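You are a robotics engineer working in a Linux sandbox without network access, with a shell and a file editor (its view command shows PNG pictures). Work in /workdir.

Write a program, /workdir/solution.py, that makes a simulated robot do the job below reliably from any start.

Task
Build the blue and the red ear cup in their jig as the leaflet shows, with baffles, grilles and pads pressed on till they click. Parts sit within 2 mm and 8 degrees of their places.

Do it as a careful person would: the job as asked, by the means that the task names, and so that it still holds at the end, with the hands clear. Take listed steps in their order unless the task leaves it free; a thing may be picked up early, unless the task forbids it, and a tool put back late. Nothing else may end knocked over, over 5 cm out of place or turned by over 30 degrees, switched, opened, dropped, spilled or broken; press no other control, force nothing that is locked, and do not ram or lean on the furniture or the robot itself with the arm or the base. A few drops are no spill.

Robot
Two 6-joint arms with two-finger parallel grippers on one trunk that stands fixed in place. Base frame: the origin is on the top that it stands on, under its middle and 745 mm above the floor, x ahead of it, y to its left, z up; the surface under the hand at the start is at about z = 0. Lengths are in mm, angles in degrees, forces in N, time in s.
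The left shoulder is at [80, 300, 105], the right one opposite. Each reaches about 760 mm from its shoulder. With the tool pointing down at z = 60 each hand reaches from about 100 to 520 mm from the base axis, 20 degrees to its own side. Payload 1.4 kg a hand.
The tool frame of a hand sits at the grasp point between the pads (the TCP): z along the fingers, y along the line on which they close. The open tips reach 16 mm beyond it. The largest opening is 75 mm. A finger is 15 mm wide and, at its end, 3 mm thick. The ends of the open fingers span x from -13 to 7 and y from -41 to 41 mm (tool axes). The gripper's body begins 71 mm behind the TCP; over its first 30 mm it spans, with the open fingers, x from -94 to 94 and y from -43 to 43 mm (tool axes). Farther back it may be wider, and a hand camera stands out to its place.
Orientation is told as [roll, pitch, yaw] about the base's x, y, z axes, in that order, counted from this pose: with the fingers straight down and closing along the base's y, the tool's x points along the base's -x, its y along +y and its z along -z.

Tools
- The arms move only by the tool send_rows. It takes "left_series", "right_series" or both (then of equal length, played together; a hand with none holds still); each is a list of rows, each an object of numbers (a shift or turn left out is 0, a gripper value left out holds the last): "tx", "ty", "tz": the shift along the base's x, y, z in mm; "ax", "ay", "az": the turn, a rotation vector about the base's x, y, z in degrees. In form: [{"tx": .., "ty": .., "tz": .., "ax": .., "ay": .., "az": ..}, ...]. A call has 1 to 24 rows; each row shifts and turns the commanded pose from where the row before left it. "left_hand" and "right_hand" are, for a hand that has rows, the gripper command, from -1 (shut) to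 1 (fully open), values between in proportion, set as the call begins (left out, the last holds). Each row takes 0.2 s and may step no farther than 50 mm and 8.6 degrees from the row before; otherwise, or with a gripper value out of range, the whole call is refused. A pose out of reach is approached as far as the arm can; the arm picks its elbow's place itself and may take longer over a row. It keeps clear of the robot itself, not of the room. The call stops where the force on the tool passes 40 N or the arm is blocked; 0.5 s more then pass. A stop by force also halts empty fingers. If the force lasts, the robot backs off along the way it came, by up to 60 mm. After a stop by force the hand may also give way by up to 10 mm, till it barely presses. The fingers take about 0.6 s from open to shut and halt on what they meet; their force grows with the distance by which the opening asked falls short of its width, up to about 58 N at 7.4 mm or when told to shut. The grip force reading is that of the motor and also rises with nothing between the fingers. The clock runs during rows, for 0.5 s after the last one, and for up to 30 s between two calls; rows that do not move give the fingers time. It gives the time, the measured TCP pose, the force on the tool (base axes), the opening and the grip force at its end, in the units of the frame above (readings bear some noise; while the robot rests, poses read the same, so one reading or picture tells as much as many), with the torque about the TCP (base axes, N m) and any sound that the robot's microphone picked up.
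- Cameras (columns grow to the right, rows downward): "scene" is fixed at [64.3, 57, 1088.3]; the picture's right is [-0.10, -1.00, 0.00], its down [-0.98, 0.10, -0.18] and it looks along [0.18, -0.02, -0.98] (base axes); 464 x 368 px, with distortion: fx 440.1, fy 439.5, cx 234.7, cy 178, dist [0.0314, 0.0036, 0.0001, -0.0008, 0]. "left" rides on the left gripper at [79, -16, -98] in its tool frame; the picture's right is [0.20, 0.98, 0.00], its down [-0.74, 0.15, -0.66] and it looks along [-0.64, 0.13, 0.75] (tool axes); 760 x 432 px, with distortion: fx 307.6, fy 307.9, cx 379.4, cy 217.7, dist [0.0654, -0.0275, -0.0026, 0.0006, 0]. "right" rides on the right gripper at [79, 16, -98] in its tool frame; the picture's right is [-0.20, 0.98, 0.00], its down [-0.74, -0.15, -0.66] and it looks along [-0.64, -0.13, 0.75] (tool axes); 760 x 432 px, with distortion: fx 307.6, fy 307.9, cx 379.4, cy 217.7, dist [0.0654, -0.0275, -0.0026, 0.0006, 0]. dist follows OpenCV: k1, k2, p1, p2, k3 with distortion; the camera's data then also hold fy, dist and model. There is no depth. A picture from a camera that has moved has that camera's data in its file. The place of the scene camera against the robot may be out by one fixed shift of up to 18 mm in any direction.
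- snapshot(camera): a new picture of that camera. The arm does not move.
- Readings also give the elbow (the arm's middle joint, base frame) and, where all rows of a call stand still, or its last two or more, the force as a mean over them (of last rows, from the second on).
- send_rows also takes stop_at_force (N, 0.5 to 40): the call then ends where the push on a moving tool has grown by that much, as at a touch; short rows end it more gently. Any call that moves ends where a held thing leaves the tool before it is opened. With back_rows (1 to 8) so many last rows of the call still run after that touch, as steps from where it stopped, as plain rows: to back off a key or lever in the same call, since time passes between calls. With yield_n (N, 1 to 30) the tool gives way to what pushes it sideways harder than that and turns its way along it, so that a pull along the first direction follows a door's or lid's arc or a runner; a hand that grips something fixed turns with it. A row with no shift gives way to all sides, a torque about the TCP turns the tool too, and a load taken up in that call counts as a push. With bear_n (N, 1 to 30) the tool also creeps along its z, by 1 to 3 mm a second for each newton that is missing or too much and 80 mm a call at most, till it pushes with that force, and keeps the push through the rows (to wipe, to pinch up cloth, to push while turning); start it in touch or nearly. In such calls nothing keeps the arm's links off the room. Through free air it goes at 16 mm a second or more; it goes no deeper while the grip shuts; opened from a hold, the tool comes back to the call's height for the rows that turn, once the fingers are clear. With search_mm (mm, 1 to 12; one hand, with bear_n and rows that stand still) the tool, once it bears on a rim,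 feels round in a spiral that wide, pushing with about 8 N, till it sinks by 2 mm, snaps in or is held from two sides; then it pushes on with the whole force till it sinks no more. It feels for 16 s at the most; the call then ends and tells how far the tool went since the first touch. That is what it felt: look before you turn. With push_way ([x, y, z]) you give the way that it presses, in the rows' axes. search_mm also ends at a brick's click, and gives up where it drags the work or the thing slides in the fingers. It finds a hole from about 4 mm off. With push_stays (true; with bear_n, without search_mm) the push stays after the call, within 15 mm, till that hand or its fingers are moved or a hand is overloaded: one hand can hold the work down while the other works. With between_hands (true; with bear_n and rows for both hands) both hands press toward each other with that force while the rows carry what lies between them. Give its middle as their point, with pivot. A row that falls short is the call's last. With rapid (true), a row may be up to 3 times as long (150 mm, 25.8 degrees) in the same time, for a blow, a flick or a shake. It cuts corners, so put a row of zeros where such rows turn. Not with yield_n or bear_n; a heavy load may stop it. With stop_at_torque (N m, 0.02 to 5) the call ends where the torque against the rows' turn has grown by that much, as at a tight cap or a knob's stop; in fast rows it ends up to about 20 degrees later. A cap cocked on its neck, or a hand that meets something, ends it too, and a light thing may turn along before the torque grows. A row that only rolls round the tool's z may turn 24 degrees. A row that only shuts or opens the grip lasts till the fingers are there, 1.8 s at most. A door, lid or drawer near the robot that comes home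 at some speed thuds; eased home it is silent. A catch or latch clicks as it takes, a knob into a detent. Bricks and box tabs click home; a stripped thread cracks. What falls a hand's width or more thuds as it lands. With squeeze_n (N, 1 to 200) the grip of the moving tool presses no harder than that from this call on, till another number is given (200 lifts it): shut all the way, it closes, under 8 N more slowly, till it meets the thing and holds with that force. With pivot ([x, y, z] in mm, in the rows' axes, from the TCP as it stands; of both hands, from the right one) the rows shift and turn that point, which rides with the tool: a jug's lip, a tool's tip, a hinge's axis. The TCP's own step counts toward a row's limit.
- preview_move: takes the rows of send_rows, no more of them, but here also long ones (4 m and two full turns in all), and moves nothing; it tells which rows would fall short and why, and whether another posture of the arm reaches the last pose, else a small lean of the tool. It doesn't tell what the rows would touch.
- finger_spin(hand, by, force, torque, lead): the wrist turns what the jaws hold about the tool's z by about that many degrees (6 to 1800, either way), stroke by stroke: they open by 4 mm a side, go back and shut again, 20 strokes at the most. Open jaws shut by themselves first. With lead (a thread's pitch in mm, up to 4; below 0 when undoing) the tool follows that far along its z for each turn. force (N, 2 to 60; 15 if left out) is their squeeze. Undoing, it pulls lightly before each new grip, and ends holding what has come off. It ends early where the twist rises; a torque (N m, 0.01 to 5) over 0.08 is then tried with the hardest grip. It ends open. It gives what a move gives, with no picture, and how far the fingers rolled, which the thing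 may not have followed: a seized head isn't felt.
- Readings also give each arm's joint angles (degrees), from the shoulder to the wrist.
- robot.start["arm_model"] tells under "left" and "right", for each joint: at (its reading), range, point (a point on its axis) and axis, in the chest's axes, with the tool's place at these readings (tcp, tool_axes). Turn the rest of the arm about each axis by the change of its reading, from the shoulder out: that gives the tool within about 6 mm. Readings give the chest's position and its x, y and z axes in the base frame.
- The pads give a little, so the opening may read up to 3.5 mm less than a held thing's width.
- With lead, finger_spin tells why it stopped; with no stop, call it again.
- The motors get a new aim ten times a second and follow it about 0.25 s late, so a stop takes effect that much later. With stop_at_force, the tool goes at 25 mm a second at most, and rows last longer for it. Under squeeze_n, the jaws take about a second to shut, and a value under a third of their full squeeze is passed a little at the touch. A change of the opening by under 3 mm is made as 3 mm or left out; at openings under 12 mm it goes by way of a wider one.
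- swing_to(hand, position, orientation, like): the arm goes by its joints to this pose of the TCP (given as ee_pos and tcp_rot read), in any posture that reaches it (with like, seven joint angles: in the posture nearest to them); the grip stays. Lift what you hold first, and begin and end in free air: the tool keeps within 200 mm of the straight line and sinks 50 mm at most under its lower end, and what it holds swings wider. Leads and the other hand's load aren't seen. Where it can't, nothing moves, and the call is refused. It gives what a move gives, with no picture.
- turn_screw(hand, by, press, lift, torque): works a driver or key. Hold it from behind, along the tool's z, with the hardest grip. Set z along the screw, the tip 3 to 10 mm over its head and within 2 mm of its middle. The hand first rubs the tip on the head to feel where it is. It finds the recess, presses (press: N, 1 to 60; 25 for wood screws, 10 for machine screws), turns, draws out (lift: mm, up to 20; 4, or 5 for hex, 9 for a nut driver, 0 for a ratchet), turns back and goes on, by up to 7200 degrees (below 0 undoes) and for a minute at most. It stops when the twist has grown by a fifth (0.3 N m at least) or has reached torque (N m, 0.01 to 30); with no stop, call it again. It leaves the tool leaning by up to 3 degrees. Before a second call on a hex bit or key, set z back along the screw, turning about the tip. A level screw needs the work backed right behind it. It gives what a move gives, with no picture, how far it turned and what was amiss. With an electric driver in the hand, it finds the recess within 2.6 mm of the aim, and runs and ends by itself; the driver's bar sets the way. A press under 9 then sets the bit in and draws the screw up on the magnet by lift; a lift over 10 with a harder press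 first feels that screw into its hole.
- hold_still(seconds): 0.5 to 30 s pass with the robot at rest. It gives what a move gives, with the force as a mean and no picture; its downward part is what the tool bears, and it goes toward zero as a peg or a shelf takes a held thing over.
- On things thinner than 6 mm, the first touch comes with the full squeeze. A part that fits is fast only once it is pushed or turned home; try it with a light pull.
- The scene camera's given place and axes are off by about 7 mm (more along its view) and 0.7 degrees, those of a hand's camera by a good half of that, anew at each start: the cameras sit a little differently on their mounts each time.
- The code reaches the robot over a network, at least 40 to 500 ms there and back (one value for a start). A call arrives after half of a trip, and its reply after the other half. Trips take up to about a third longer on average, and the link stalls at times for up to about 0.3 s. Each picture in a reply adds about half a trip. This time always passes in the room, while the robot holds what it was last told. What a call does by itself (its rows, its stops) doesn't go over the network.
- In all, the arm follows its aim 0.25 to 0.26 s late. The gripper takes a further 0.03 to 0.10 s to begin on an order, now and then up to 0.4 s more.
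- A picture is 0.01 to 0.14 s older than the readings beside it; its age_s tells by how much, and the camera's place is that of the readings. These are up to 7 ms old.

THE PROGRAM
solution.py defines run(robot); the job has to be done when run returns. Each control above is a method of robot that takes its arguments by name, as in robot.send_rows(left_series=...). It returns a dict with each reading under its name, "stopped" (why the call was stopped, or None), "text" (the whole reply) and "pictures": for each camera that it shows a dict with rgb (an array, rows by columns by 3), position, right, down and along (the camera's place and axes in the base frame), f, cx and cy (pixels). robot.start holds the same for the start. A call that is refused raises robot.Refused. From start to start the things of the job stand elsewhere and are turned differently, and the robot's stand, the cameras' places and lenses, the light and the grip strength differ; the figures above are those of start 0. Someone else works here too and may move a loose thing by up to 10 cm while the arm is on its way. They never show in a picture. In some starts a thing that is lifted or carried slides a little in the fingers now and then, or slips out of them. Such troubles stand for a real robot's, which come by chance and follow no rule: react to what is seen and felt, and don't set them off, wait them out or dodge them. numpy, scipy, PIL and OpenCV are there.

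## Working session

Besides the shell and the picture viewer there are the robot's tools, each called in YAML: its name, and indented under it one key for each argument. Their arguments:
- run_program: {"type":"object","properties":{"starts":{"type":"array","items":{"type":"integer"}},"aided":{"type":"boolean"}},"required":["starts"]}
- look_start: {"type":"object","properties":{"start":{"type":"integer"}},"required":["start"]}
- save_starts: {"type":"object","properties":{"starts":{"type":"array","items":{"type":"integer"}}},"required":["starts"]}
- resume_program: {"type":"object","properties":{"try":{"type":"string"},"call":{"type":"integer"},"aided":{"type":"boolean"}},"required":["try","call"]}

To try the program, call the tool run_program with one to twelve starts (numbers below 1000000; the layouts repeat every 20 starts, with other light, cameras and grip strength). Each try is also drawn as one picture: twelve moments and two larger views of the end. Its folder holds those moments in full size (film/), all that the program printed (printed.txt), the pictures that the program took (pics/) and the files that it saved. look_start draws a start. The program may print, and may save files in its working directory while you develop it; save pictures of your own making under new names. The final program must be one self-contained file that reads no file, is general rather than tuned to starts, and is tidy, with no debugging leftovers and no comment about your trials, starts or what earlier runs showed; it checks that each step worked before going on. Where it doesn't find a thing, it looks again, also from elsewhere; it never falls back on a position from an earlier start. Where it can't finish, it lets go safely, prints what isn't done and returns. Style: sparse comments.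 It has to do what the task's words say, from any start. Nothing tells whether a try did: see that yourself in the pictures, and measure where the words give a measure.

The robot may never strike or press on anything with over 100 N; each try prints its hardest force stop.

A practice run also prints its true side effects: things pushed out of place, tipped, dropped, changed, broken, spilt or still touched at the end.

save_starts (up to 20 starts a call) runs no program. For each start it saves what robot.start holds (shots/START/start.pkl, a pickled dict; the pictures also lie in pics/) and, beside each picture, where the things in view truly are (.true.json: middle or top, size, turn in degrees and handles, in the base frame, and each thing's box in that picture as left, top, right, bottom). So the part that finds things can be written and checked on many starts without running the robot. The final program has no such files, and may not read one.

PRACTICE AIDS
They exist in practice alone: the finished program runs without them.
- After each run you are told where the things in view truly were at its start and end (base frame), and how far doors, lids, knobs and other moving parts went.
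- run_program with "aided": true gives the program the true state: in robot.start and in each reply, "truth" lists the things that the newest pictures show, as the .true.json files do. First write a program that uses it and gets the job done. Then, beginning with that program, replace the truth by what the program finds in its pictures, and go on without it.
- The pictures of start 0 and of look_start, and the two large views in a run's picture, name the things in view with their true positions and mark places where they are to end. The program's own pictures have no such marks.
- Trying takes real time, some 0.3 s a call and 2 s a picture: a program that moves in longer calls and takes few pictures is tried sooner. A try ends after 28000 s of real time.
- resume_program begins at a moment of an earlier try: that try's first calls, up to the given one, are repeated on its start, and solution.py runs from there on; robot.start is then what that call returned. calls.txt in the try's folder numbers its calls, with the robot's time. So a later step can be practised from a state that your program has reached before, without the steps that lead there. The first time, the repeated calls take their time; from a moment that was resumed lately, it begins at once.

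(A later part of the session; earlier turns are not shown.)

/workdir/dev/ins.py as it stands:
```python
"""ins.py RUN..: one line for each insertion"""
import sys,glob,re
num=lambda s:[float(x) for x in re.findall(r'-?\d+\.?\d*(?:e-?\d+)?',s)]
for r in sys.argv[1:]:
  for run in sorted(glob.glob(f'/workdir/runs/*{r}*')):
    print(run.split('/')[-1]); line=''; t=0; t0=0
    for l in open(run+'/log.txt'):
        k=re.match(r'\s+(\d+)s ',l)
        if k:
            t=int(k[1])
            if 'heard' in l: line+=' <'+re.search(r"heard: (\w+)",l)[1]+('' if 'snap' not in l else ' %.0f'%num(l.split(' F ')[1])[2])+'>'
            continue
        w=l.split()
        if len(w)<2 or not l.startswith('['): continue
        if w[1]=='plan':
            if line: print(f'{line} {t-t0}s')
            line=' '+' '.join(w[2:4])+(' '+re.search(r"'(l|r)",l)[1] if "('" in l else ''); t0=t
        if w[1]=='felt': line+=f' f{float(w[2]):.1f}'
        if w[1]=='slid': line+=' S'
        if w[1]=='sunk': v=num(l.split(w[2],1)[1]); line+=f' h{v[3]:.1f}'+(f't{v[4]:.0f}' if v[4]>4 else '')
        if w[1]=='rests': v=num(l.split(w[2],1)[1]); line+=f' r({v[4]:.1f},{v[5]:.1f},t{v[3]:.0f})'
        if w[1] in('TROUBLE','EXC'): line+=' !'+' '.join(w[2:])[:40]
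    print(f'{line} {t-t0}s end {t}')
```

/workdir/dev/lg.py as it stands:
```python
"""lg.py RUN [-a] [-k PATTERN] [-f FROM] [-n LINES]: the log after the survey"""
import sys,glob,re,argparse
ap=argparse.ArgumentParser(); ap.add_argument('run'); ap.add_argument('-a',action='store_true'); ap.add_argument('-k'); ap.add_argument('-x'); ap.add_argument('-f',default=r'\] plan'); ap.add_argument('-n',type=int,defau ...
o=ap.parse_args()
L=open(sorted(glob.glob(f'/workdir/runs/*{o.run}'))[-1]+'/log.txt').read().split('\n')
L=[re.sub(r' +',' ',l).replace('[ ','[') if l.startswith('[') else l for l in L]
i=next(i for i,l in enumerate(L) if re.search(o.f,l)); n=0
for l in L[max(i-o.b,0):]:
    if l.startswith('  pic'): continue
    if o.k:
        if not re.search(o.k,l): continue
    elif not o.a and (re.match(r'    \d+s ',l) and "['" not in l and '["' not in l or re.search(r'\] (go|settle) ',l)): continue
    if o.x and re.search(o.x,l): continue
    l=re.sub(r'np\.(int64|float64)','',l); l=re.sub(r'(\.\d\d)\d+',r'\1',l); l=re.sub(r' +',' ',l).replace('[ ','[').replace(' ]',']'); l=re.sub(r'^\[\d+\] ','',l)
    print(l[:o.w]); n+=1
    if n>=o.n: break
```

```bash
cd /workdir; python dev/lg.py 030_start72 -f 'plan grille red' -n 32 -w 200; echo ...; python dev/lg.py 030_start72 -f 'plan pad blue' -n 14 -a -w 200; echo ...;  python dev/lg.py 030_start72 -f "plan pad blue.*'left'" -n 75 -w 170 -x 'anchor|sight shell'
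```

```text
plan grille red [318. -486. 13.] 1.8 ('right', (300), 4)
 sight grille pic 159 agr 0.54 at [321.3 -486.6 13.] tilt 1.0 moved [2.9 -0.6 0.1] TRUE [317.0, -485.0, 16.0] t0 y-90.0
 sight grille pic 160 agr 0.59 at [320. -487.2 13.4] tilt 2.4 moved [-1.3 -0.7 0.4] TRUE [317.0, -485.0, 16.0] t0 y-90.0
miss [-0.3 -0. -0.1 0.3 0.3 -0.5]
gripped grille 45 43.8
 sight grille pic 161 agr 0.47 at [320. -486.4 36.5] tilt 2.2 moved [0. -0.2 0.2] TRUE [317.0, -485.0, 39.0] t0 y-90.0
 sight grille pic 161 agr 0.92 at [318.4 -485.1 39.7] tilt 0.9 moved [-1.8 1.1 3.5] TRUE [317.0, -485.0, 39.0] t0 y-90.0
 sight grille pic 161 agr 0.60 at [319.9 -486.7 36.8] tilt 4.4 moved [-0.4 -0.5 4.5] TRUE [317.0, -485.0, 39.0] t0 y-90.0
 sight grille pic 161 agr 0.61 at [318.2 -484.9 37.2] tilt 11.3 moved [-1.4 0.8 1.] TRUE [317.0, -485.0, 39.0] t0 y-90.0
 sight grille pic 161 agr 0.50 at [319.2 -486. 34.9] tilt 9.9 moved [-1.5 0.6 -1.5] TRUE [317.0, -485.0, 39.0] t0 y-90.0
 sight grille pic 161 agr 0.33 at [319.3 -486.7 37.5] tilt 24.6 moved [0.3 -1.5 1.7] TRUE [317.0, -485.0, 39.0] t0 y-90.0
 sight grille pic 161 agr 0.25 at [321.3 -486.3 35.4] tilt 21.2 moved [0.1 0.9 -0.7] TRUE [317.0, -485.0, 39.0] t0 y-90.0
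 sight grille pic 161 agr 0.41 at [319.1 -486.6 29.7] tilt 1.8 moved [-1.8 0. 1.3] TRUE [317.0, -485.0, 39.0] t0 y-90.0
slid [1.7 -0.2 -3.6 1.1 1.2 -0.1] [0.6 0.92 0.55 0.58 0.47 0.27 0.19 0.31]
anchor 164 0.8 [-0.43 0.82 1.11 -0.02 -0.05 0.13]
 sight shell pic 162 agr 0.74 at [296.9 -186.9 22.4] tilt 0.0 moved [-0.2 -0.1 -0.3] TRUE [297.0, -187.0, 20.0] t0 y44.0
 sight grille pic 162 agr 0.99 at [295.6 -185.3 66.7] tilt 0.2 moved [-0.1 -0. 0.1] TRUE [295.0, -186.0, 67.0] t1 y-24.0
 sight grille pic 162 agr 0.99 at [295.2 -185.4 67.2] tilt 0.4 moved [-0.5 -0.2 0.6] TRUE [295.0, -186.0, 67.0] t1 y-24.0
held [0.1 0. -0.1 0. 0.2 0.] [1.12 0.99]
TROUBLE a grille sits badly in the fingers
 sight grille pic 163 agr 0.92 at [184.4 -17.7 34.4] tilt 1.1 moved [-0.1 -0. 0.1] TRUE [184.0, -18.0, 34.0] t2 y16.0
 sight grille pic 163 agr 0.93 at [184.2 -17.9 34.7] tilt 1.2 moved [-0.2 -0.3 0.4] TRUE [184.0, -18.0, 34.0] t2 y16.0
held [0.1 0.1 -0.1 -0.1 0.1 0.] [1.05 0.93]
dipped 3.0 [-2.8 -6.5 2.]
dipped 0.07 [-0.9 -6. 4.3]
 sight grille pic 164 agr 0.79 at [184.8 -16.8 3.5] tilt 0.6 moved [-0.2 0.4 -0.2] TRUE [184.0, -18.0, 4.0] t0 y16.0
plan grille red [185. -17. 4.] 3.6 ('right', (300), 4)
 sight grille pic 165 agr 0.80 at [185.1 -16.6 3.5] tilt 0.9 moved [0.3 0.2 -0.] TRUE [184.0, -18.0, 4.0] t0 y16.0
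 sight grille pic 166 agr 0.76 at [184.9 -16.9 3.7] tilt 0.8 moved [-0.2 -0.2 0.2] TRUE [184.0, -18.0, 4.0] t0 y16.0
miss [0.2 -0.5 -0.4 0. 0.1 -0.8]
gripped grille 45 43.8
 sight grille pic 167 agr 0.92 at [185.2 -17.7 24.8] tilt 0.6 moved [0.1 0. 0.3] TRUE [184.0, -18.0, 25.0] t0 y16.0
...
plan pad blue [210. 197. 9.] 2.5 ('right', (75), 17)
go right [209. 194. 60.] 22.94 False
go right [209. 194. 52.] 25.35 False
go right [209. 194. 44.] 27.58 False
TROUBLE there is no clear way to a pad
plan pad blue [210. 197. 9.] 4.0 ('right', (45), 17)
go right [208. 195. 60.] 18.16 False
go right [208. 195. 52.] 20.88 False
go right [208. 195. 44.] 23.31 False
TROUBLE there is no clear way to a pad
plan pad blue [210. 197. 9.] 4.1 ('left', (270), 4)
 1052s r n7 tip [259. -336.3 127.3] F [2.5 0.9 -1.3] gap 26.8 
go right [257. -335. 140.] 12.03 5
 1056s l n14 tip [208.7 197.7 52.8] F [4.1 -1.9 2.] gap 71.8 {'left_hand': 0.91} 
...
plan pad blue [210. 197. 9.] 4.1 ('left', (270), 4)
 sight pad pic 176 agr 0.76 at [210.3 195.2 8.3] tilt 1.6 moved [0.7 -1.2 -1.1] TRUE [209.0, 197.0, 8.0] t0 y-157.0
 sight pad pic 177 agr 0.69 at [210.4 194.9 8.2] tilt 1.1 moved [0. -0.3 -0.2] TRUE [209.0, 197.0, 8.0] t0 y-157.0
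miss [0.4 -1. 0.4 0.4 0.4 -0.1]
gripped pad 58 57.5
 sight pad pic 178 agr 0.76 at [210.8 195.8 29.7] tilt 0.8 moved [0.2 -0.5 0.2] TRUE [209.0, 197.0, 30.0] t0 y-157.0
 sight pad pic 178 agr 0.79 at [210.8 195.4 29.3] tilt 0.3 moved [0.3 -1. -0.3] TRUE [209.0, 197.0, 30.0] t0 y-157.0
held [-0.5 0.2 -0.2 -0.1 -0.2 0.] [0.89 0.79]
 sight pad pic 179 agr 0.82 at [294.5 -85. 76.7] tilt 0.5 moved [-0.1 -0. -0.] TRUE [293.0, -85.0, 76.0] t2 y-86.0
 sight pad pic 179 agr 0.90 at [294.7 -85.1 76.3] tilt 1.7 moved [0.2 -0.1 -0.5] TRUE [293.0, -85.0, 76.0] t2 y-86.0
held [0.1 -0.1 0. -0.1 -0.1 -0.] [0.95 0.9]
 sight pad pic 180 agr 0.80 at [297.3 -82.9 60.1] tilt 0.7 moved [0.1 -0.1 0.8] TRUE [295.0, -83.0, 59.0] t6 y-86.0
 sight pad pic 180 agr 0.82 at [296.7 -82.5 59.5] tilt 5.8 moved [0.2 -0. 0.2] TRUE [295.0, -83.0, 59.0] t6 y-86.0
held [-0.2 -0.1 -0.8 -0.1 -0.5 -0.] [0.93 0.82]
 sight pad pic 181 agr 0.71 at [296.9 -82.8 55.4] tilt 0.6 moved [-0.2 0. 0.2] TRUE [295.0, -82.0, 53.0] t7 y-86.0
 sight pad pic 181 agr 0.78 at [296.6 -82.5 54.3] tilt 6.5 moved [0.3 0. -0.8] TRUE [295.0, -82.0, 53.0] t7 y-86.0
held [0.1 -0. -0.2 -0. -0.3 0.] [0.84 0.78]
aim [0. 0. -0.] [-0.17 0.18 0.] 9.78 0.4
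dipped 3.3 [-5.8 9.8 0.3]
dipped 0.33 [-7.2 10.2 1.2]
 sight pad pic 182 agr 0.44 at [296.7 -82.2 51.6] tilt 0.6 moved [-0.1 0.1 0.4] TRUE [295.0, -82.0, 50.0] t9 y-86.0
 sight pad pic 182 agr 0.72 at [296.2 -82. 51.] tilt 5.0 moved [0.1 0.1 -0.2] TRUE [295.0, -82.0, 50.0] t9 y-86.0
 sight pad pic 182 agr 0.84 at [296.6 -82. 50.] tilt 7.9 moved [0.7 -0.1 2.9] TRUE [295.0, -82.0, 50.0] t9 y-86.0
 sight pad pic 182 agr 0.86 at [296.6 -82. 49.9] tilt 8.4 moved [0.5 0. -1.] TRUE [295.0, -82.0, 50.0] t9 y-86.0
 sight pad pic 182 agr 0.36 at [296.9 -82.5 52.1] tilt 3.8 moved [-0. -0.1 0.7] TRUE [295.0, -82.0, 50.0] t9 y-86.0
 sight pad pic 182 agr 0.55 at [296.5 -82.1 48.1] tilt 19.0 moved [1.5 -0.3 -2.4] TRUE [295.0, -82.0, 50.0] t9 y-86.0
 sight pad pic 182 agr 0.17 at [298.7 -83.5 51.7] tilt 24.8 moved [-0.9 -0.2 0.7] TRUE [295.0, -82.0, 50.0] t9 y-86.0
 sight pad pic 182 agr 0.32 at [298.3 -82.2 45.] tilt 2.0 moved [1.4 -0. 1.8] TRUE [295.0, -82.0, 50.0] t9 y-86.0
slid [-0.9 0.2 1.2 -0.3 -8.6 -0.] [0.57 0.72 0.79 0.83 0.33 0.49 0.11 0.22]
sunk pad 0 [0.58 0.5 4.63] 8.4
 sight pad pic 183 agr 0.24 at [297.2 -82.7 45.2] tilt 0.1 moved [0.1 0.1 -0.2] TRUE [297.0, -83.0, 47.0] t0 y-81.0
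 sight pad pic 183 agr 0.87 at [299. -83.2 47.] tilt 0.6 moved [1.8 -0.5 -0.4] TRUE [297.0, -83.0, 47.0] t0 y-81.0
 sight pad pic 183 agr 0.87 at [298.8 -83.1 47.4] tilt 0.5 moved [0.8 -0.6 -3.] TRUE [297.0, -83.0, 47.0] t0 y-81.0
rests pad [1.54 -0.42 2.03] 0.5 -0.43 4.11 0
 sight pad pic 184 agr 0.17 at [297.1 -82.7 45.3] tilt 0.0 moved [-0.1 0.1 -0.1] TRUE [297.0, -83.0, 47.0] t0 y-81.0
 sight pad pic 184 agr 0.84 at [298.9 -81.5 47.] tilt 0.8 moved [1.7 1.4 -0.4] TRUE [297.0, -83.0, 47.0] t0 y-81.0
 sight pad pic 184 agr 0.84 at [299. -81.5 46.9] tilt 0.8 moved [0.2 1.8 -0.5] TRUE [297.0, -83.0, 47.0] t0 y-81.0
rests pad [1.78 1.41 1.49] 0.8 -0.01 4.49 0
dipped 4.33 [-3.9 -3.4 1.6]
dipped 0.5 [-3.9 -3.5 2.9]
press 2 [-1. -0.7 -1. -0.7 1. 0.4] [0.9 0.4 4.7]
press 4 [-0.6 -1. -1. -0.7 1. 0.3] [1. 1.3 8.4]
 sight pad pic 185 agr 0.23 at [297.2 -82.7 45.3] tilt 0.0 moved [-0. 0. -0.1] TRUE [297.0, -83.0, 47.0] t0 y-81.0
 sight pad pic 185 agr 0.95 at [298.8 -81.7 46.6] tilt 0.7 moved [1.6 1.2 -0.8] TRUE [297.0, -83.0, 47.0] t0 y-81.0
 sight pad pic 185 agr 0.95 at [298.9 -81.6 46.4] tilt 0.8 moved [-0. -0.2 -0.5] TRUE [297.0, -83.0, 47.0] t0 y-81.0
rests pad [1.75 1.25 0.98] 0.8 0.0 4.46 0
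 sight pad pic 186 agr 0.21 at [297.2 -82.9 44.8] tilt 0.1 moved [0. -0.2 -0.6] TRUE [297.0, -83.0, 47.0] t0 y-81.0
 sight pad pic 186 agr 0.81 at [297.1 -81.1 46.9] tilt 0.4 moved [-0.1 1.7 -0.5] TRUE [297.0, -83.0, 47.0] t0 y-81.0
 sight pad pic 186 agr 0.82 at [297.1 -80.7 46.5] tilt 0.6 moved [-1.9 0.9 0.1] TRUE [297.0, -83.0, 47.0] t0 y-81.0
rests pad [-0.14 2.11 1.11] 0.6 0.06 3.78 0
dipped 2.91 [-3.1 -4. 1.2]
dipped 0.34 [-2.8 -3.5 4.6]
press 4 [0.5 -0.2 -1.1 -0.6 0.8 0.5] [0.5 1.4 9.5]
press 8 [0.4 0.4 -1.3 -0.5 0.7 0.6] [0.3 0.4 13.2]
press 12 [0. 0.7 -1.8 -0.5 0.7 0.6] [0.6 0.9 18.9]
 sight pad pic 187 agr 0.83 at [297.6 -82.2 46.6] tilt 0.2 moved [0.4 0.6 1.2] TRUE [298.0, -83.0, 47.0] t0 y-81.0
 sight pad pic 187 agr 0.81 at [297.7 -82.3 46.8] tilt 0.9 moved [0.4 0.5 -0.6] TRUE [298.0, -83.0, 47.0] t0 y-81.0
 sight pad pic 187 agr 0.79 at [297.7 -82.2 46.6] tilt 0.9 moved [0.6 -1.4 0.1] TRUE [298.0, -83.0, 47.0] t0 y-81.0
rests pad [0.42 0.62 1.2] 0.2 0.47 2.18 0
 sight pad pic 188 agr 0.21 at [297.2 -82.8 45.5] tilt 0.0 moved [0. -0. 0.1] TRUE [298.0, -83.0, 47.0] t0 y-81.0
 sight pad pic 188 agr 0.70 at [299.4 -84. 47.2] tilt 0.3 moved [2.1 -1.2 -0.2] TRUE [298.0, -83.0, 47.0] t0 y-81.0
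 sight pad pic 188 agr 0.75 at [299.5 -84. 47.] tilt 0.3 moved [1.9 -1.9 0.4] TRUE [298.0, -83.0, 47.0] t0 y-81.0
rests pad [2.28 -1.3 1.6] 0.3 0.03 5.08 0
 sight pad pic 189 agr 0.24 at [297.3 -82.9 45.4] tilt 0.1 moved [0.1 -0.1 -0.] TRUE [298.0, -83.0, 47.0] t0 y-81.0
 sight pad pic 189 agr 0.86 at [299.3 -82.4 47.3] tilt 0.3 moved [2.1 0.5 -0.1] TRUE [298.0, -83.0, 47.0] t0 y-81.0
 sight pad pic 189 agr 0.83 at [299.6 -82.3 46.9] tilt 0.5 moved [0.2 1.9 -0.1] TRUE [298.0, -83.0, 47.0] t0 y-81.0
rests pad [2.13 0.47 1.88] 0.3 0.77 4.61 0
TROUBLE a pad does not sit well in the blue cup
plan pad blue [299. -82. 47.] 1.4 ('right', (330), 4)
 sight pad pic 190 agr 0.87 at [298.6 -83. 47.1] tilt 0.5 moved [-0.6 -0.7 -0.2] TRUE [298.0, -83.0, 47.0] t0 y-81.0
 sight pad pic 191 agr 0.91 at [298.9 -82.8 46.6] tilt 0.7 moved [0.2 0.2 -0.4] TRUE [298.0, -83.0, 47.0] t0 y-81.0
miss [0.4 -0.1 -0.3 -0.5 0.3 -0.2]
gripped pad 58 57.2
 sight pad pic 192 agr 0.87 at [298.7 -83.8 66.9] tilt 0.6 moved [0.4 0.1 0.5] TRUE [298.0, -84.0, 67.0] t0 y-81.0
 sight pad pic 192 agr 0.86 at [298.7 -83.8 67.] tilt 0.6 moved [0.4 0.1 0.6] TRUE [298.0, -84.0, 67.0] t0 y-81.0
```

```bash
cd /workdir; grep -E -A3 '^  pic (183|184|186|187|188) ' runs/030_start72/log.txt | cut -c1-170; cat dev/z.py | head -30; S=420 python dev/z.py 030_start72 183:pad 184:pad 187:pad 188:pad
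```

```text
  pic 183 right
[1083] anchor 176 0.83 [ 0.05 -0.3   0.22  0.14  0.03 -0.04]
  sight shell pic 183 agr 0.68 at [296.6 -82.3  22.5] tilt 0.0 moved [-0.6  0.5 -0.2] TRUE [298.0, -83.0, 20.0] t0 y-180.0
  sight pad pic 183 agr 0.24 at [297.2 -82.7  45.2] tilt 0.1 moved [ 0.1  0.1 -0.2] TRUE [297.0, -83.0, 47.0] t0 y-81.0
--
  pic 184 right
[1085] anchor 120 0.83 [-0.3   0.54  0.07  0.06 -0.06  0.02]
  sight shell pic 184 agr 0.72 at [296.8 -83.4  22.6] tilt 0.0 moved [-0.4 -0.6 -0.1] TRUE [298.0, -83.0, 20.0] t0 y-180.0
  sight pad pic 184 agr 0.17 at [297.1 -82.7  45.3] tilt 0.0 moved [-0.1  0.1 -0.1] TRUE [297.0, -83.0, 47.0] t0 y-81.0
--
  pic 186 right
[1107] anchor 72 0.68 [ 0.03 -0.08  0.45  0.31 -0.08 -0.02]
  sight shell pic 186 agr 0.51 at [297.5 -83.5  22.6] tilt 0.0 moved [ 0.3 -0.7 -0.2] TRUE [298.0, -83.0, 20.0] t0 y-180.0
  sight pad pic 186 agr 0.21 at [297.2 -82.9  44.8] tilt 0.1 moved [ 0.  -0.2 -0.6] TRUE [297.0, -83.0, 47.0] t0 y-81.0
--
  pic 187 right
[1130] anchor 70 0.68 [-0.95  0.81 -0.58  0.1   0.04 -0.02]
  sight shell pic 187 agr 0.33 at [297.8 -82.8  22.7] tilt 0.0 moved [ 0.6  0.  -0. ] TRUE [298.0, -83.0, 20.0] t0 y-180.0
  sight pad pic 187 agr 0.83 at [297.6 -82.2  46.6] tilt 0.2 moved [0.4 0.6 1.2] TRUE [298.0, -83.0, 47.0] t0 y-81.0
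--
  pic 188 right
[1134] anchor 172 0.82 [-0.12 -0.04  0.25  0.14  0.03  0.04]
  sight shell pic 188 agr 0.71 at [296.6 -82.3  22.5] tilt 0.0 moved [-0.6  0.4 -0.2] TRUE [298.0, -83.0, 20.0] t0 y-180.0
  sight pad pic 188 agr 0.21 at [297.2 -82.8  45.5] tilt 0.0 moved [ 0.  -0.   0.1] TRUE [298.0, -83.0, 47.0] t0 y-81.0
"""z.py RUN idx[:kind].. : zoomed views about the fingertips, with the fitted part of that picture"""
import sys; sys.path.insert(0,'/workdir/dev')
import devtools as D, numpy as np, cv2, glob, os
m=D.load(); run=os.path.basename(sorted(glob.glob(f'/workdir/runs/*{sys.argv[1]}'))[-1]); d=D.unpickle(run); P=d['pics']; ims=[]; S=int(os.environ.get('S',400)); H=float(os.environ.get('H',95))
for a in sys.argv[2:]:
    i,_,kind=a.partition(':'); p=P[int(i)]; s=[s for s in d['sights'] if s[0]==int(i) and s[1]==kind]
    if s:
        s=max(s,key=lambda s:s[4]); part=m.Part(s[1],s[2],p.pose@s[3]); im=D.overlay(m,p,part,S,H)
    else:
        c=p.pixels(m.apply(m.inverse(p.arm.mount),[0,0,22.])); k=S/2/H
        im=cv2.warpAffine(p.raw,np.array([[k,0,S/2-k*c[0]],[0,k,S/2-k*c[1]]]),(S,S),flags=cv2.INTER_CUBIC); im=((im/255.)**.7*255).astype(np.uint8)
    cv2.putText(im,a,(4,16),0,.55,(255,255,255),2); ims.append(im)
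D.sheet(ims,min(len(ims),int(os.environ.get('C',4))))
```

View /tmp/v.png

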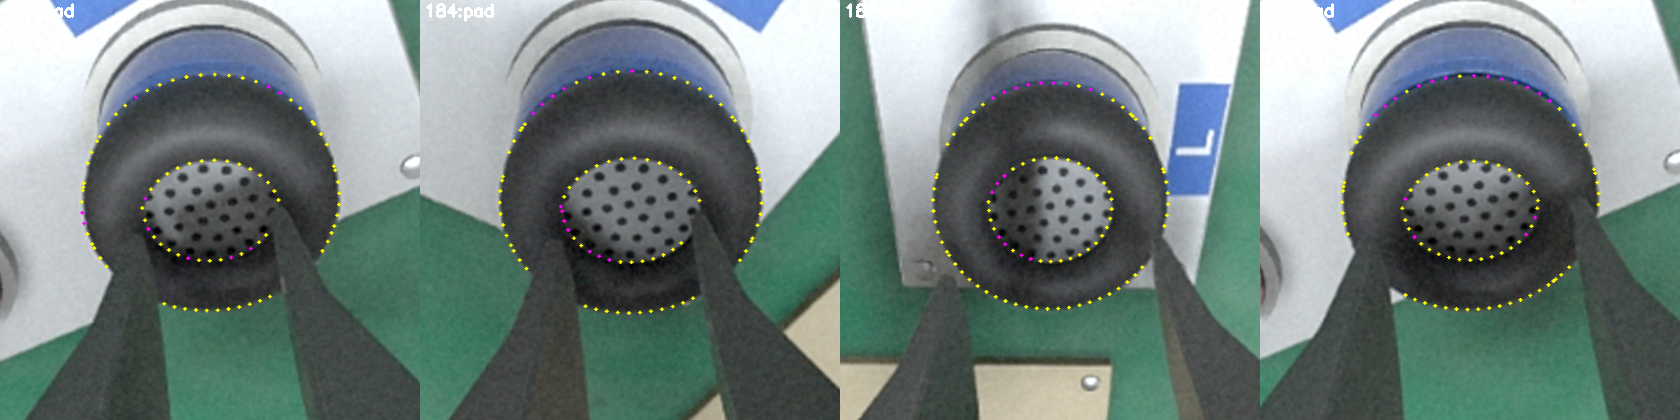

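```bash
cd /workdir; cat dev/t9.py; python dev/ins.py 030_start78; python dev/lg.py 030_start78 -f 'plan board' -n 40 -w 180 -x 'anchor|sight shell'
```

```text
"""planning offline, previews assumed fine"""
import sys; sys.path.insert(0,'/workdir/dev')
import devtools as D, numpy as np, time
np.set_printoptions(precision=1,suppress=True,linewidth=220)
m=D.load(); d=D.unpickle('029_start58'); b=d['bench']; n=[0]
def allowed(self,aims): n[0]+=1; return True
m.Arm.allowed=allowed
b.parts=[p for p in b.parts if p.kind!='lens']
p=m.Part('lens',None,m.frame(m.turn([180,0,0]),[171,109,11])); b.parts.append(p)
seat=m.seat_of(b,'red','lens')
for i in range(5):
    t=time.time(); n[0]=0
    c,mv=m.plan_move(b,p,lambda arm,hold:m.seat_poses(arm,p,hold,seat)); t1=time.time()
    if c<6: print('insert',c); break
    c2,mv2=m.plan_aside(b,p,m.nearest_arm(b,seat[:3,3]))
    print(p.middle,round(p.tilt),round(c,1),'%.1fs'%(t1-t),round(c2,1),mv2 and (mv2.arm.side,mv2.hold.azimuth,mv2.hold.lean,mv2.hold.rise,mv2.opening,mv2.goal[:3,3],m.Part('lens',None,mv2.goal).tilt),'%.1fs'%(time.time()-t1),n)
    p.pose=mv2.goal; z=p.pose[:3,2]; mid=p.middle
    to=-m.Z if p.tilt>116 else m.unit(z*[1,1,0]) if p.tilt>60 else m.Z
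    R=m.turn_onto(z,to)@p.pose[:3,:3]; p.pose=m.frame(R,mid-R[:,2]*5.5); p.pose[2,3]-=b.ground.gap_under(p)
030_start78
 shell blue l h0.4 r(-0.1,-0.6,t0) 72s
 aside pad r 40s
 aside driver l S 35s
 shell red r S h-0.4 r(0.1,-2.1,t1) 62s
 lens blue l f0.7 h0.0 r(-0.1,0.2,t0) 67s
 lens red 0s
 aside lens l 81s
 lens red l S S f2.5 h0.2 r(0.2,0.1,t0) 61s
 board blue l f0.5 h0.1 r(-0.0,-0.2,t0) 46s
 board red r !the fingers caught on something by a boa 39s
 board red l !a board is not where it was 28s
 board red 0s
 aside board !a board is not where it was 14s
 board red 0s
 aside board !a board is not where it was 15s
 board red 0s
 aside board !a board is not where it was 15s
 board red 0s
 aside board !a board is not where it was 15s
 board red 0s
 aside board !a board is not where it was !Traceback (most recent call last): 0s end 756
plan board blue [348. 59. 8.] 1.4 ('left', 270, 4)
 sight board pic 103 agr 0.86 at [348.2 57.8 7.9] tilt 0.4 moved [0.7 -1.1 -0.1] TRUE [348.0, 59.0, 7.0] t0 y7.0
 sight board pic 104 agr 0.82 at [348.2 57.4 7.8] tilt 0.3 moved [0. -0.4 -0.] TRUE [348.0, 59.0, 7.0] t0 y7.0
miss [0.1 -0.1 -0.1 -0.6 -0. -0.2]
gripped board 13 12.0
 sight board pic 105 agr 0.76 at [347.8 58.1 27.6] tilt 0.5 moved [0. 0.3 -0.] TRUE [348.0, 59.0, 27.0] t0 y7.0
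 sight board pic 105 agr 0.76 at [347.7 58.7 28.2] tilt 1.0 moved [-0.1 0.9 0.6] TRUE [348.0, 59.0, 27.0] t0 y7.0
held [0.3 0. 0. -0. 0.1 -0.2] [0.89 0.76]
 sight board pic 106 agr 0.63 at [246.7 116.1 64.5] tilt 0.5 moved [0.1 -0. -0.1] TRUE [247.0, 115.0, 64.0] t1 y89.0
 sight board pic 106 agr 0.67 at [247.1 116.3 64.] tilt 2.4 moved [0.3 -0.1 -0.5] TRUE [247.0, 115.0, 64.0] t1 y89.0
held [-0. -0. 0.1 0. 0.2 -0.1] [0.76 0.67]
 sight board pic 107 agr 0.53 at [246.4 116.3 44.3] tilt 0.4 moved [0.1 0. 0.1] TRUE [246.0, 115.0, 44.0] t0 y90.0
 sight board pic 107 agr 0.55 at [246.2 116.3 44.3] tilt 2.3 moved [-0.4 0.1 0.2] TRUE [246.0, 115.0, 44.0] t0 y90.0
held [-0.1 0. -0.1 -0. 0.1 0.] [0.66 0.55]
dipped 2.97 [-2.5 2.2 3.2]
dipped 0.36 [-4.3 4.2 4.4]
 sight board pic 108 agr 0.56 at [244.1 122.1 26.6] tilt 1.6 moved [0.1 0.1 -0.1] TRUE [244.0, 121.0, 26.0] t1 y89.0
 sight board pic 108 agr 0.59 at [244.1 122.1 26.3] tilt 2.9 moved [-0.1 0.1 -0.4] TRUE [244.0, 121.0, 26.0] t1 y89.0
held [-0.1 0.1 0.1 0. 0.1 -0.] [0.69 0.59]
felt 0.45 1.6 [-2.7 5.3 5.4] [0.62 0.12 -0.77]
 sight board pic 109 agr 0.54 at [247.6 116.1 29.] tilt 0.1 moved [0.1 0. -0.] TRUE [247.0, 115.0, 29.0] t1 y90.0
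 sight board pic 109 agr 0.55 at [247.7 116.1 28.4] tilt 2.5 moved [-0.1 -0.1 -0.6] TRUE [247.0, 115.0, 29.0] t1 y90.0
held [-0.1 0. 0. 0. 0.1 -0.1] [0.67 0.55]
aim [0. 0. 0.] [0.17 -0.1 0.] 7.69 0.1
dipped 3.96 [-1.8 1.6 1.5]
dipped 3.32 [-3.2 1.5 1.6]
dipped 0.22 [-3.8 3.3 4.3]
 sight board pic 110 agr 0.55 at [246.6 117.4 21.2] tilt 2.0 moved [0. 0.1 -0.2] TRUE [245.0, 117.0, 21.0] t2 y90.0
 sight board pic 110 agr 0.53 at [247. 117.4 20.6] tilt 1.8 moved [0.4 0.1 -0.7] TRUE [245.0, 117.0, 21.0] t2 y90.0
held [-0. 0. 0.2 0. -0. -0.1] [0.68 0.53]
sunk board 0 [-0.18 0.66 0.08] 2.0
 sight board pic 111 agr 0.76 at [246.6 116.9 21.] tilt 0.1 moved [-0. 0. -0.3] TRUE [245.0, 116.0, 21.0] t0 y90.0
 sight board pic 111 agr 0.69 at [245.9 116.7 22.1] tilt 2.2 moved [-1. -0.2 -1.2] TRUE [245.0, 116.0, 21.0] t0 y90.0
 sight board pic 111 agr 0.75 at [246.5 116.9 21.1] tilt 1.9 moved [-0.1 -1.1 -0.5] TRUE [245.0, 116.0, 21.0] t0 y90.0
rests board [-0.01 0.01 -0.26] 0.1 -0.01 -0.23 0.0
plan board red [428. -6. 9.] 1.8 ('right', 0, 4)
 sight board pic 112 agr 0.91 at [430.3 -4.4 8.5] tilt 0.1 moved [2.4 1.8 -0.1] TRUE [429.0, -7.0, 7.0] t0 y-75.0
 sight board pic 113 agr 0.91 at [429.2 -3.4 8.5] tilt 0.5 moved [-1.1 1. -0.] TRUE [429.0, -7.0, 7.0] t0 y-75.0
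miss [-0.5 -0.2 -0.1 0. 0.1 0.9]
gripped board 9 19.5
```

```bash
cd /workdir; cat src/f_find.py
```

```text
# ---------------------------------------------------------------- finding things

CELL = 2.0
TABLE_HALF, TABLE_DEPTH = 605.0, 445.0  # the top's extent, from the jig's middle
BOARD_TOP, POST_TOP, POST_RADIUS, CARTON_TOP = 6.0, 14.0, 18.0, 110.0
LEAFLET_HALF, LEAFLET_SLOPE, LEAFLET_TOP = 210.0, 2.75, 270.0
# What each kind of part looks like from above, at which heights, and the radius of its hollow.
LOOKS = {"baffle": (None, (18, 10), -1), "shell": (None, (18,), -1), "pad": ("black", (10,), 13), "driver": ("gold", (10,), -1),
         "grille": ("rough", (18, 10), -1), "board": ("green", (10,), 7), "lens": ("snow", (18, 10), -1)}


def disc(radius, hole=-1.0):
    steps = np.arange(-int(radius / CELL) - 1, int(radius / CELL) + 2) * CELL
    distance = np.hypot(steps[:, None], steps)
    return np.float32((distance <= radius) & (distance > hole))


def mean_over(layer, mask):
    return cv2.filter2D(np.float32(layer), -1, mask / mask.sum(), borderType=cv2.BORDER_CONSTANT)


class Plan:
    """Pictures laid onto a level: how much each cell looks like each material."""

    def __init__(self, pictures, low, high, z, materials):
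        xs, ys = np.arange(low[0], high[0], CELL), np.arange(low[1], high[1], CELL)
        self.cells = np.stack(np.broadcast_arrays(xs[:, None], ys, z), -1)
        self.mean, self.most = ({m: np.zeros(self.cells.shape[:2], np.float32) for m in materials} for _ in range(2))
        self.weight = np.zeros(self.cells.shape[:2], np.float32)
        for picture in pictures:
            rays = np.float32(self.cells - picture.pose[:3, 3])
            lengths = np.linalg.norm(rays, axis=-1)
            near = (rays @ np.float32(picture.pose[:3, 2]) > 0.5 * lengths) & (rays[..., 2] < -0.38 * lengths)
            pixels = picture.project(self.cells[near])
            shown = picture.shows(pixels)
            near[near] = shown
            colours = picture.colours(pixels[shown])
            weight = (250 * rays[near, 2] / lengths[near] ** 2) ** 2
            self.weight[near] += weight
            for material in materials:
                value = (picture.sample(picture.roughness(), pixels[shown]) * likeness("shaded", colours)
                         if material == "rough" else likeness(material, colours))
                self.mean[material][near] += weight * value
                self.most[material][near] = np.maximum(self.most[material][near], value)
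        for material in materials:
            self.mean[material] /= self.weight + 1e-3

    def peaks(self, score, apart, count):
        score, found = score.copy(), []
        while len(found) < count and score.max() > 0.06:
            place = self.cells[np.unravel_index(np.argmax(score), score.shape)]
            found.append((score.max(), place))
            score[np.linalg.norm(self.cells - place, axis=-1) < apart] = 0
        return found


class Ground:
    """Heights of the top and of all that stands fixed on it; without pictures, the worst that is likely."""

    def __init__(self, jig, pictures=(), doubt=0.0):
        self.low, high = np.array([-140.0, jig[1, 3] - 720]), np.array([860, jig[1, 3] + 720])
        plan = Plan(pictures, self.low, high, BOARD_TOP, ("mat", "wood"))
        self.cells = plan.cells
        x, y = plan.cells[..., 0], plan.cells[..., 1]
        u, v = np.moveaxis(apply(inverse(jig), plan.cells)[..., :2], -1, 0)
        self.mat, wood = (mean_over(plan.most[m], disc(3)) > 0.6 for m in ("mat", "wood"))
        self.wood = wood & ~self.mat & (u < 170)
        self.plate = (np.abs(u) < JIG_HALF[0] + 1) & (np.abs(v) < JIG_HALF[1] + 1)
        self.unknown = ~(self.mat | wood | self.plate)
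        nearest = tuple(distance_transform_edt(~(self.mat | wood), return_distances=False, return_indices=True))
        self.level = np.float32(np.where(self.plate, JIG_TOP, BOARD_TOP * self.wood[nearest]))
        self.fixed = self.level.copy()
        from_nest = np.hypot(u, np.abs(v) - NEST_Y["blue"])
        self.fixed[(from_nest > NEST_INNER - 2) & (from_nest < NEST_OUTER + 1)] = JIG_TOP + NEST_HEIGHT
        wide = cv2.morphologyEx(np.uint8(~self.mat), cv2.MORPH_OPEN, np.ones((36, 36), np.uint8)) > 0
        self.fixed[wide & (u > 240) & (np.abs(v) > 340)] = CARTON_TOP
        self.fixed[(x < 100) & (np.abs(np.abs(y) - 300) < 104)] = 12
        self.fixed[np.hypot(x - 60, np.abs(y) - 300) < 45] = 130
        self.fixed[np.hypot(x, y) < 58] = 50
        self.fixed[np.hypot(x, y) < 30] = 900
        self.fixed[(np.abs(v) > TABLE_HALF - 4 - doubt) | (u > TABLE_DEPTH - 4)] = 900
        foot = self.find_leaflet(u > 110) if pictures else jig @ frame(p=135 * X)
        u, v = np.moveaxis(apply(inverse(foot), self.cells)[..., :2], -1, 0)
        under = (u > -4) & (np.abs(v) < LEAFLET_HALF + (8 if pictures else 100))
        self.fixed[under] = np.maximum(self.fixed, np.minimum(20 + LEAFLET_SLOPE * u, LEAFLET_TOP))[under]
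        self.padded = cv2.dilate(self.fixed, np.uint8(disc(12)))

    def find_leaflet(self, beyond):
        """The foot of the standing leaflet, a long straight edge beyond the jig."""
        steps = np.arange(-15, 16) * CELL, np.arange(-125, 126) * CELL
        window = np.stack(np.broadcast_arrays(steps[0][:, None], steps[1], 0), -1)
        covered, best = np.float32(~self.mat & ~self.wood & beyond), (-1, None)
        for yaw in np.arange(-12, 12.1, 1.5):
            u, v = np.moveaxis(apply(frame(turn(-Z * yaw)), window)[..., :2], -1, 0)
            inside = (u > 0) & (u < 8) & (np.abs(v) < LEAFLET_HALF)
            outside = (u > -14) & (u < 8) & (np.abs(v) < LEAFLET_HALF + 30) & ~inside
            score = mean_over(covered, np.float32(inside)) - mean_over(covered, np.float32(outside))
            score[self.cells[..., 0] > 660] = 0
            place = np.unravel_index(np.argmax(score), score.shape)
            if score[place] > best[0]:
                best = score[place], frame(turn(Z * yaw), self.cells[place])
        trace("leaflet", best[0], best[1][:3, 3], turn_of(best[1][:3, :3]))  # DEV
        return best[1]

    def account_for(self, part):
        """The top is bare where a part hid it, but for the post that it may rest on."""
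        distance = np.linalg.norm((self.cells - part.middle)[..., :2], axis=-1)
        self.unknown &= distance > part.shape.radius + 9
        if part.lowest > BOARD_TOP + 4 and part.kind in ("baffle", "grille") and not self.at(self.plate, part.middle):
            self.unknown |= distance < POST_RADIUS

    def gap_under(self, part):
        rims = apply(part.pose, part.shape.rims[:, :3])
        return np.percentile(rims[:, 2] - self.at(self.level, rims), 2)

    def at(self, layer, points):
        index = np.clip(np.rint((np.asarray(points)[..., :2] - self.low) / CELL).astype(int), 0, np.array(layer.shape) - 1)
        return layer[index[..., 0], index[..., 1]]


def good_views(pictures, middle, radius, count):
    """The pictures that show a place best, from sides that differ."""
    rated = []
    for picture in pictures:
        ray = unit(picture.pose[:3, 3] - middle)
        if ray[2] > 0.4 and -ray @ picture.pose[:3, 2] > 0.55:
            shown = picture.shows(picture.project(middle + ring(radius + 3, 0, 12))).mean()
            if shown > 0.6:
                rated.append([shown ** 3 * picture.scale_at(middle) * ray[2], ray, picture])
    chosen = []
    while rated and len(chosen) < count:
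        _, ray, picture = rated.pop(int(np.argmax([r[0] for r in rated])))
        chosen.append(picture)
        for other in rated:
            other[0] *= 1 - 0.6 * ramp(other[1] @ ray, 0.7, 1.0)
    return chosen


def likely_axes(kind, level_only):
    """Ways in which a part may lie."""
    if level_only:
        return [turn(Z * yaw) for yaw in ((0, 45, 90, 135) if kind == "board" else (0,))]
    tilts = {"lens": (45, 90, 135, 180), "driver": (20, 35), "board": (20,)}.get(kind, (15,))
    return [turn(turn(Z * way) @ X * tilt) @ R for tilt in tilts for way in range(0, 360, {90: 24, 180: 360}.get(tilt, 60))
            for R in likely_axes(kind, True)[::2]]


def hole_agrees(lens, views):
    """From 0 to 1: whether the views show a dark hole in the one end of a lens, and none in the other."""
    votes, weights = [0.5], [0.1]
    for picture, shift in zip(views, lens.shifts):
        facing = unit(picture.pose[:3, 3] - lens.middle) @ lens.pose[:3, 2]
        z, radius = (lens.shape.height, 6.4) if facing > 0 else (0, 3.8)
        hole, face = (picture.colours(picture.project(apply(lens.pose, ring(r, z, 8)) + shift)).sum(-1) + 20 for r in (1.3, radius))
        dark = ramp(np.median(face) / np.mean(hole), 1.1, 1.3)
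        votes.append(dark if facing > 0 else 1 - dark)
        weights.append(ramp(abs(facing), 0.3, 0.6))
    return np.average(votes, weights=weights)


def fit_at(kind, colour, place, pictures, ground, others):
    """The best fit of a part about a place, with its agreement."""
    shape = SHAPES[kind]
    views = good_views(pictures, place, shape.radius, 5)
    others = [p for p in others if np.linalg.norm(p.middle - place) < 75]

    def rough(R, middle, lift=0.0):
        part = Part(kind, colour, frame(R, middle - R[:, 2] * shape.height / 2))
        part.pose[2, 3] += lift - ground.gap_under(part)
        part.fit(views[:3], (6, 3.5), [10, 10, 3, 6, 6, 20], others)
        return part.fit(views[:3], (2,), [5, 5, 3, 8, 8, 10], others)

    def fine(part):
        part.fit(views, (3, 2), [5, 5, 4, 10, 10, 10], others)
        part.fit(views, (1.5, 1.5), [5, 5, 4, 10, 10, 10], others)
        part.agreement *= 1 - ramp(abs(ground.gap_under(part) - 3), 7, 16)
        if kind == "lens":
            part.agreement *= 0.6 + 0.4 * ramp(hole_agrees(part, views), 0.1, 0.6)
        return part

    def ranked(parts):
        return sorted(parts, key=lambda p: -p.agreement)

    if not views:
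        return None
    tried = [rough(R, place, lift) for lift in {"baffle": (8, 0), "grille": (6, 0)}.get(kind, (0,)) for R in likely_axes(kind, True)]
    best = ranked(tried)[0]
    if best.agreement < 0.6 or kind in ("lens", "board"):
        middles = [place] if best.agreement < 0.35 else [place, best.middle] if kind == "lens" else [best.middle]
        tried += [rough(R, middle) for middle in middles for R in likely_axes(kind, False)]
    best = ranked(fine(part) for part in ranked(tried)[:5])[0]
    for _ in range(2):
        if 0.33 < best.agreement < 0.6:
            steps = np.vstack([np.eye(6), -np.eye(6)]) * [2.5, 2.5, 2.5, 14, 14, 20]
            best = ranked([best] + [fine(Part(kind, colour, nudged(best.pose, step))) for step in steps])[0]
    return best


def look_alike(kind, colour, plan, free, on_plate):
    """How much each free cell looks like the middle of this kind of part."""
    radius, (material, _, hole) = SHAPES[kind].radius, LOOKS[kind]
    if kind == "lens" and plan.cells[0, 0, 2] > 15:
        # On the pale jig it stands out only by its dark hole and its bright top.
        light = cv2.GaussianBlur(plan.mean["light"], (0, 0), 0.5)
        round_hole = np.min([np.roll(light, step[:2], (0, 1)) for step in np.rint(ring(3, 0, 8)).astype(int)], 0)
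        top = mean_over(light, disc(7)) - cv2.dilate(mean_over(light, disc(3)), np.uint8(disc(15, 12)))
        return free * on_plate * np.maximum(1.5 * (round_hole - light), 0.5 + top)
    if kind == "lens":
        free = free & ~on_plate
    layer = plan.mean[colour or material] * free
    score = mean_over(layer, disc(radius, hole)) - 0.6 * mean_over(layer, disc(radius + 14, radius + 5))
    if kind == "board":
        green = plan.mean["mat"] * free
        score += mean_over((1 - green) * free * (plan.weight > 0.05), disc(5)) * mean_over(green, disc(14, 9)) ** 2
    return free * score


def likely_places(kind, colour, plans, ground, known, count):
    """The places that look most like this kind of part."""
    radius, rated, places = SHAPES[kind].radius, [], []
    for plan in (plans[z] for z in LOOKS[kind][1]):
        free = ground.at(ground.padded, plan.cells) < 25
        for part in known:
            free &= np.linalg.norm((plan.cells - part.middle)[..., :2], axis=-1) > part.shape.radius + 1
        rated += plan.peaks(look_alike(kind, colour, plan, free, ground.at(ground.plate, plan.cells)), radius + 5, count)
    for _, place in sorted(rated, key=lambda r: -r[0]):
        if all(np.linalg.norm((place - other)[:2]) > radius for other in places):
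            places.append(place)
    return places


def find_parts(wanted, pictures, ground, known, low, high):
    """Looks for the wanted (kind, colour) pairs in a window of the top; the known parts are left out."""
    plans = {10: Plan(pictures, low, high, 10, ("snow", "green", "mat", "gold", "black", "rough", "blue", "red")),
             18: Plan(pictures, low, high, 18, ("light", "rough", "blue", "red"))}
    found = []
    for kind, colour in sorted(set(wanted), key=lambda w: (list(LOOKS).index(w[0]), w[1])):
        count, fits = wanted.count((kind, colour)), []
        for place in likely_places(kind, colour, plans, ground, known + found, count + 4):
            if sum(p.agreement > 0.68 for p in fits) >= count:
                break
            part = fit_at(kind, colour, place, pictures, ground, known + found)
            trace("fit", kind, colour, place, part and (round(part.agreement, 2), part.middle.round(1), round(part.tilt)))  # DEV
            if part is not None and part.agreement > 0.38 and ground.at(ground.padded, part.middle) < 25:
                fits.append(part)
        for part in sorted(fits, key=lambda p: -p.agreement):
            apart = [np.linalg.norm(part.middle - p.middle) / max(part.shape.radius, p.shape.radius) for p in known + found]
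            if count and min(apart, default=1) > 0.7:
                found.append(part)
                count -= 1
    return found
```

```bash
cd /workdir; python dev/lg.py 030_start78 -f 'gripped board 9 19.5' -n 34 -w 200 -x 'anchor|sight shell'; grep leaflet runs/030_start78/log.txt | head -3; sed -n '/^def board_shape/,/^SHAPES/p' src/e_parts.py | head -70; S=420 python dev/z.py 030_start78 112:board 113:board 114 115:board
```

```text
gripped board 9 19.5
TROUBLE the fingers caught on something by a board
plan board red [429. -3. 8.] 3.4 ('left', 180, 17)
 sight board pic 114 agr 0.00 at [429.2 -3.4 8.5] tilt 0.5 moved [0. 0. 0.] TRUE [441.0, -100.0, 7.0] t20 y-62.0
TROUBLE a board is not where it was
fit board None [441.22 -101.41 10.] ((0.87), array([444. , -100.5, 5.2]), 19)
found board None [444. -100.5 5.2] 19 0.87
plan board red [444. -101. 5.] inf None
plan aside board [444. -101. 5.] None
TROUBLE a board is not where it was
fit board None [441.98 -98.51 10.] ((0.89), array([440.9, -98.7, 9.4]), 20)
found board None [440.9 -98.7 9.4] 20 0.89
plan board red [441. -99. 9.] inf None
plan aside board [441. -99. 9.] None
TROUBLE a board is not where it was
fit board None [440.89 -98.75 10.] ((0.89), array([441.3, -99. , 8.9]), 20)
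found board None [441.3 -99. 8.9] 20 0.89
plan board red [441. -99. 9.] inf None
plan aside board [441. -99. 9.] None
TROUBLE a board is not where it was
fit board None [441.25 -99. 10.] ((0.88), array([440.7, -98.9, 9.4]), 20)
found board None [440.7 -98.9 9.4] 20 0.88
plan board red [441. -99. 9.] inf None
plan aside board [441. -99. 9.] None
TROUBLE a board is not where it was
fit board None [442.74 -98.85 10.] ((0.9), array([441.1, -99.1, 8.9]), 20)
found board None [441.1 -99.1 8.9] 20 0.9
plan board red [441. -99. 9.] inf None
plan aside board [441. -99. 9.] None
TROUBLE a board is not where it was
EXC Traceback (most recent call last):
 File "/tmp/sol_8909.py", line 2191, in persist
 step()
 ~~~~^^
[124] leaflet 0.92517376 [484.    24.86   6.  ] [0. 0. 0.]
```

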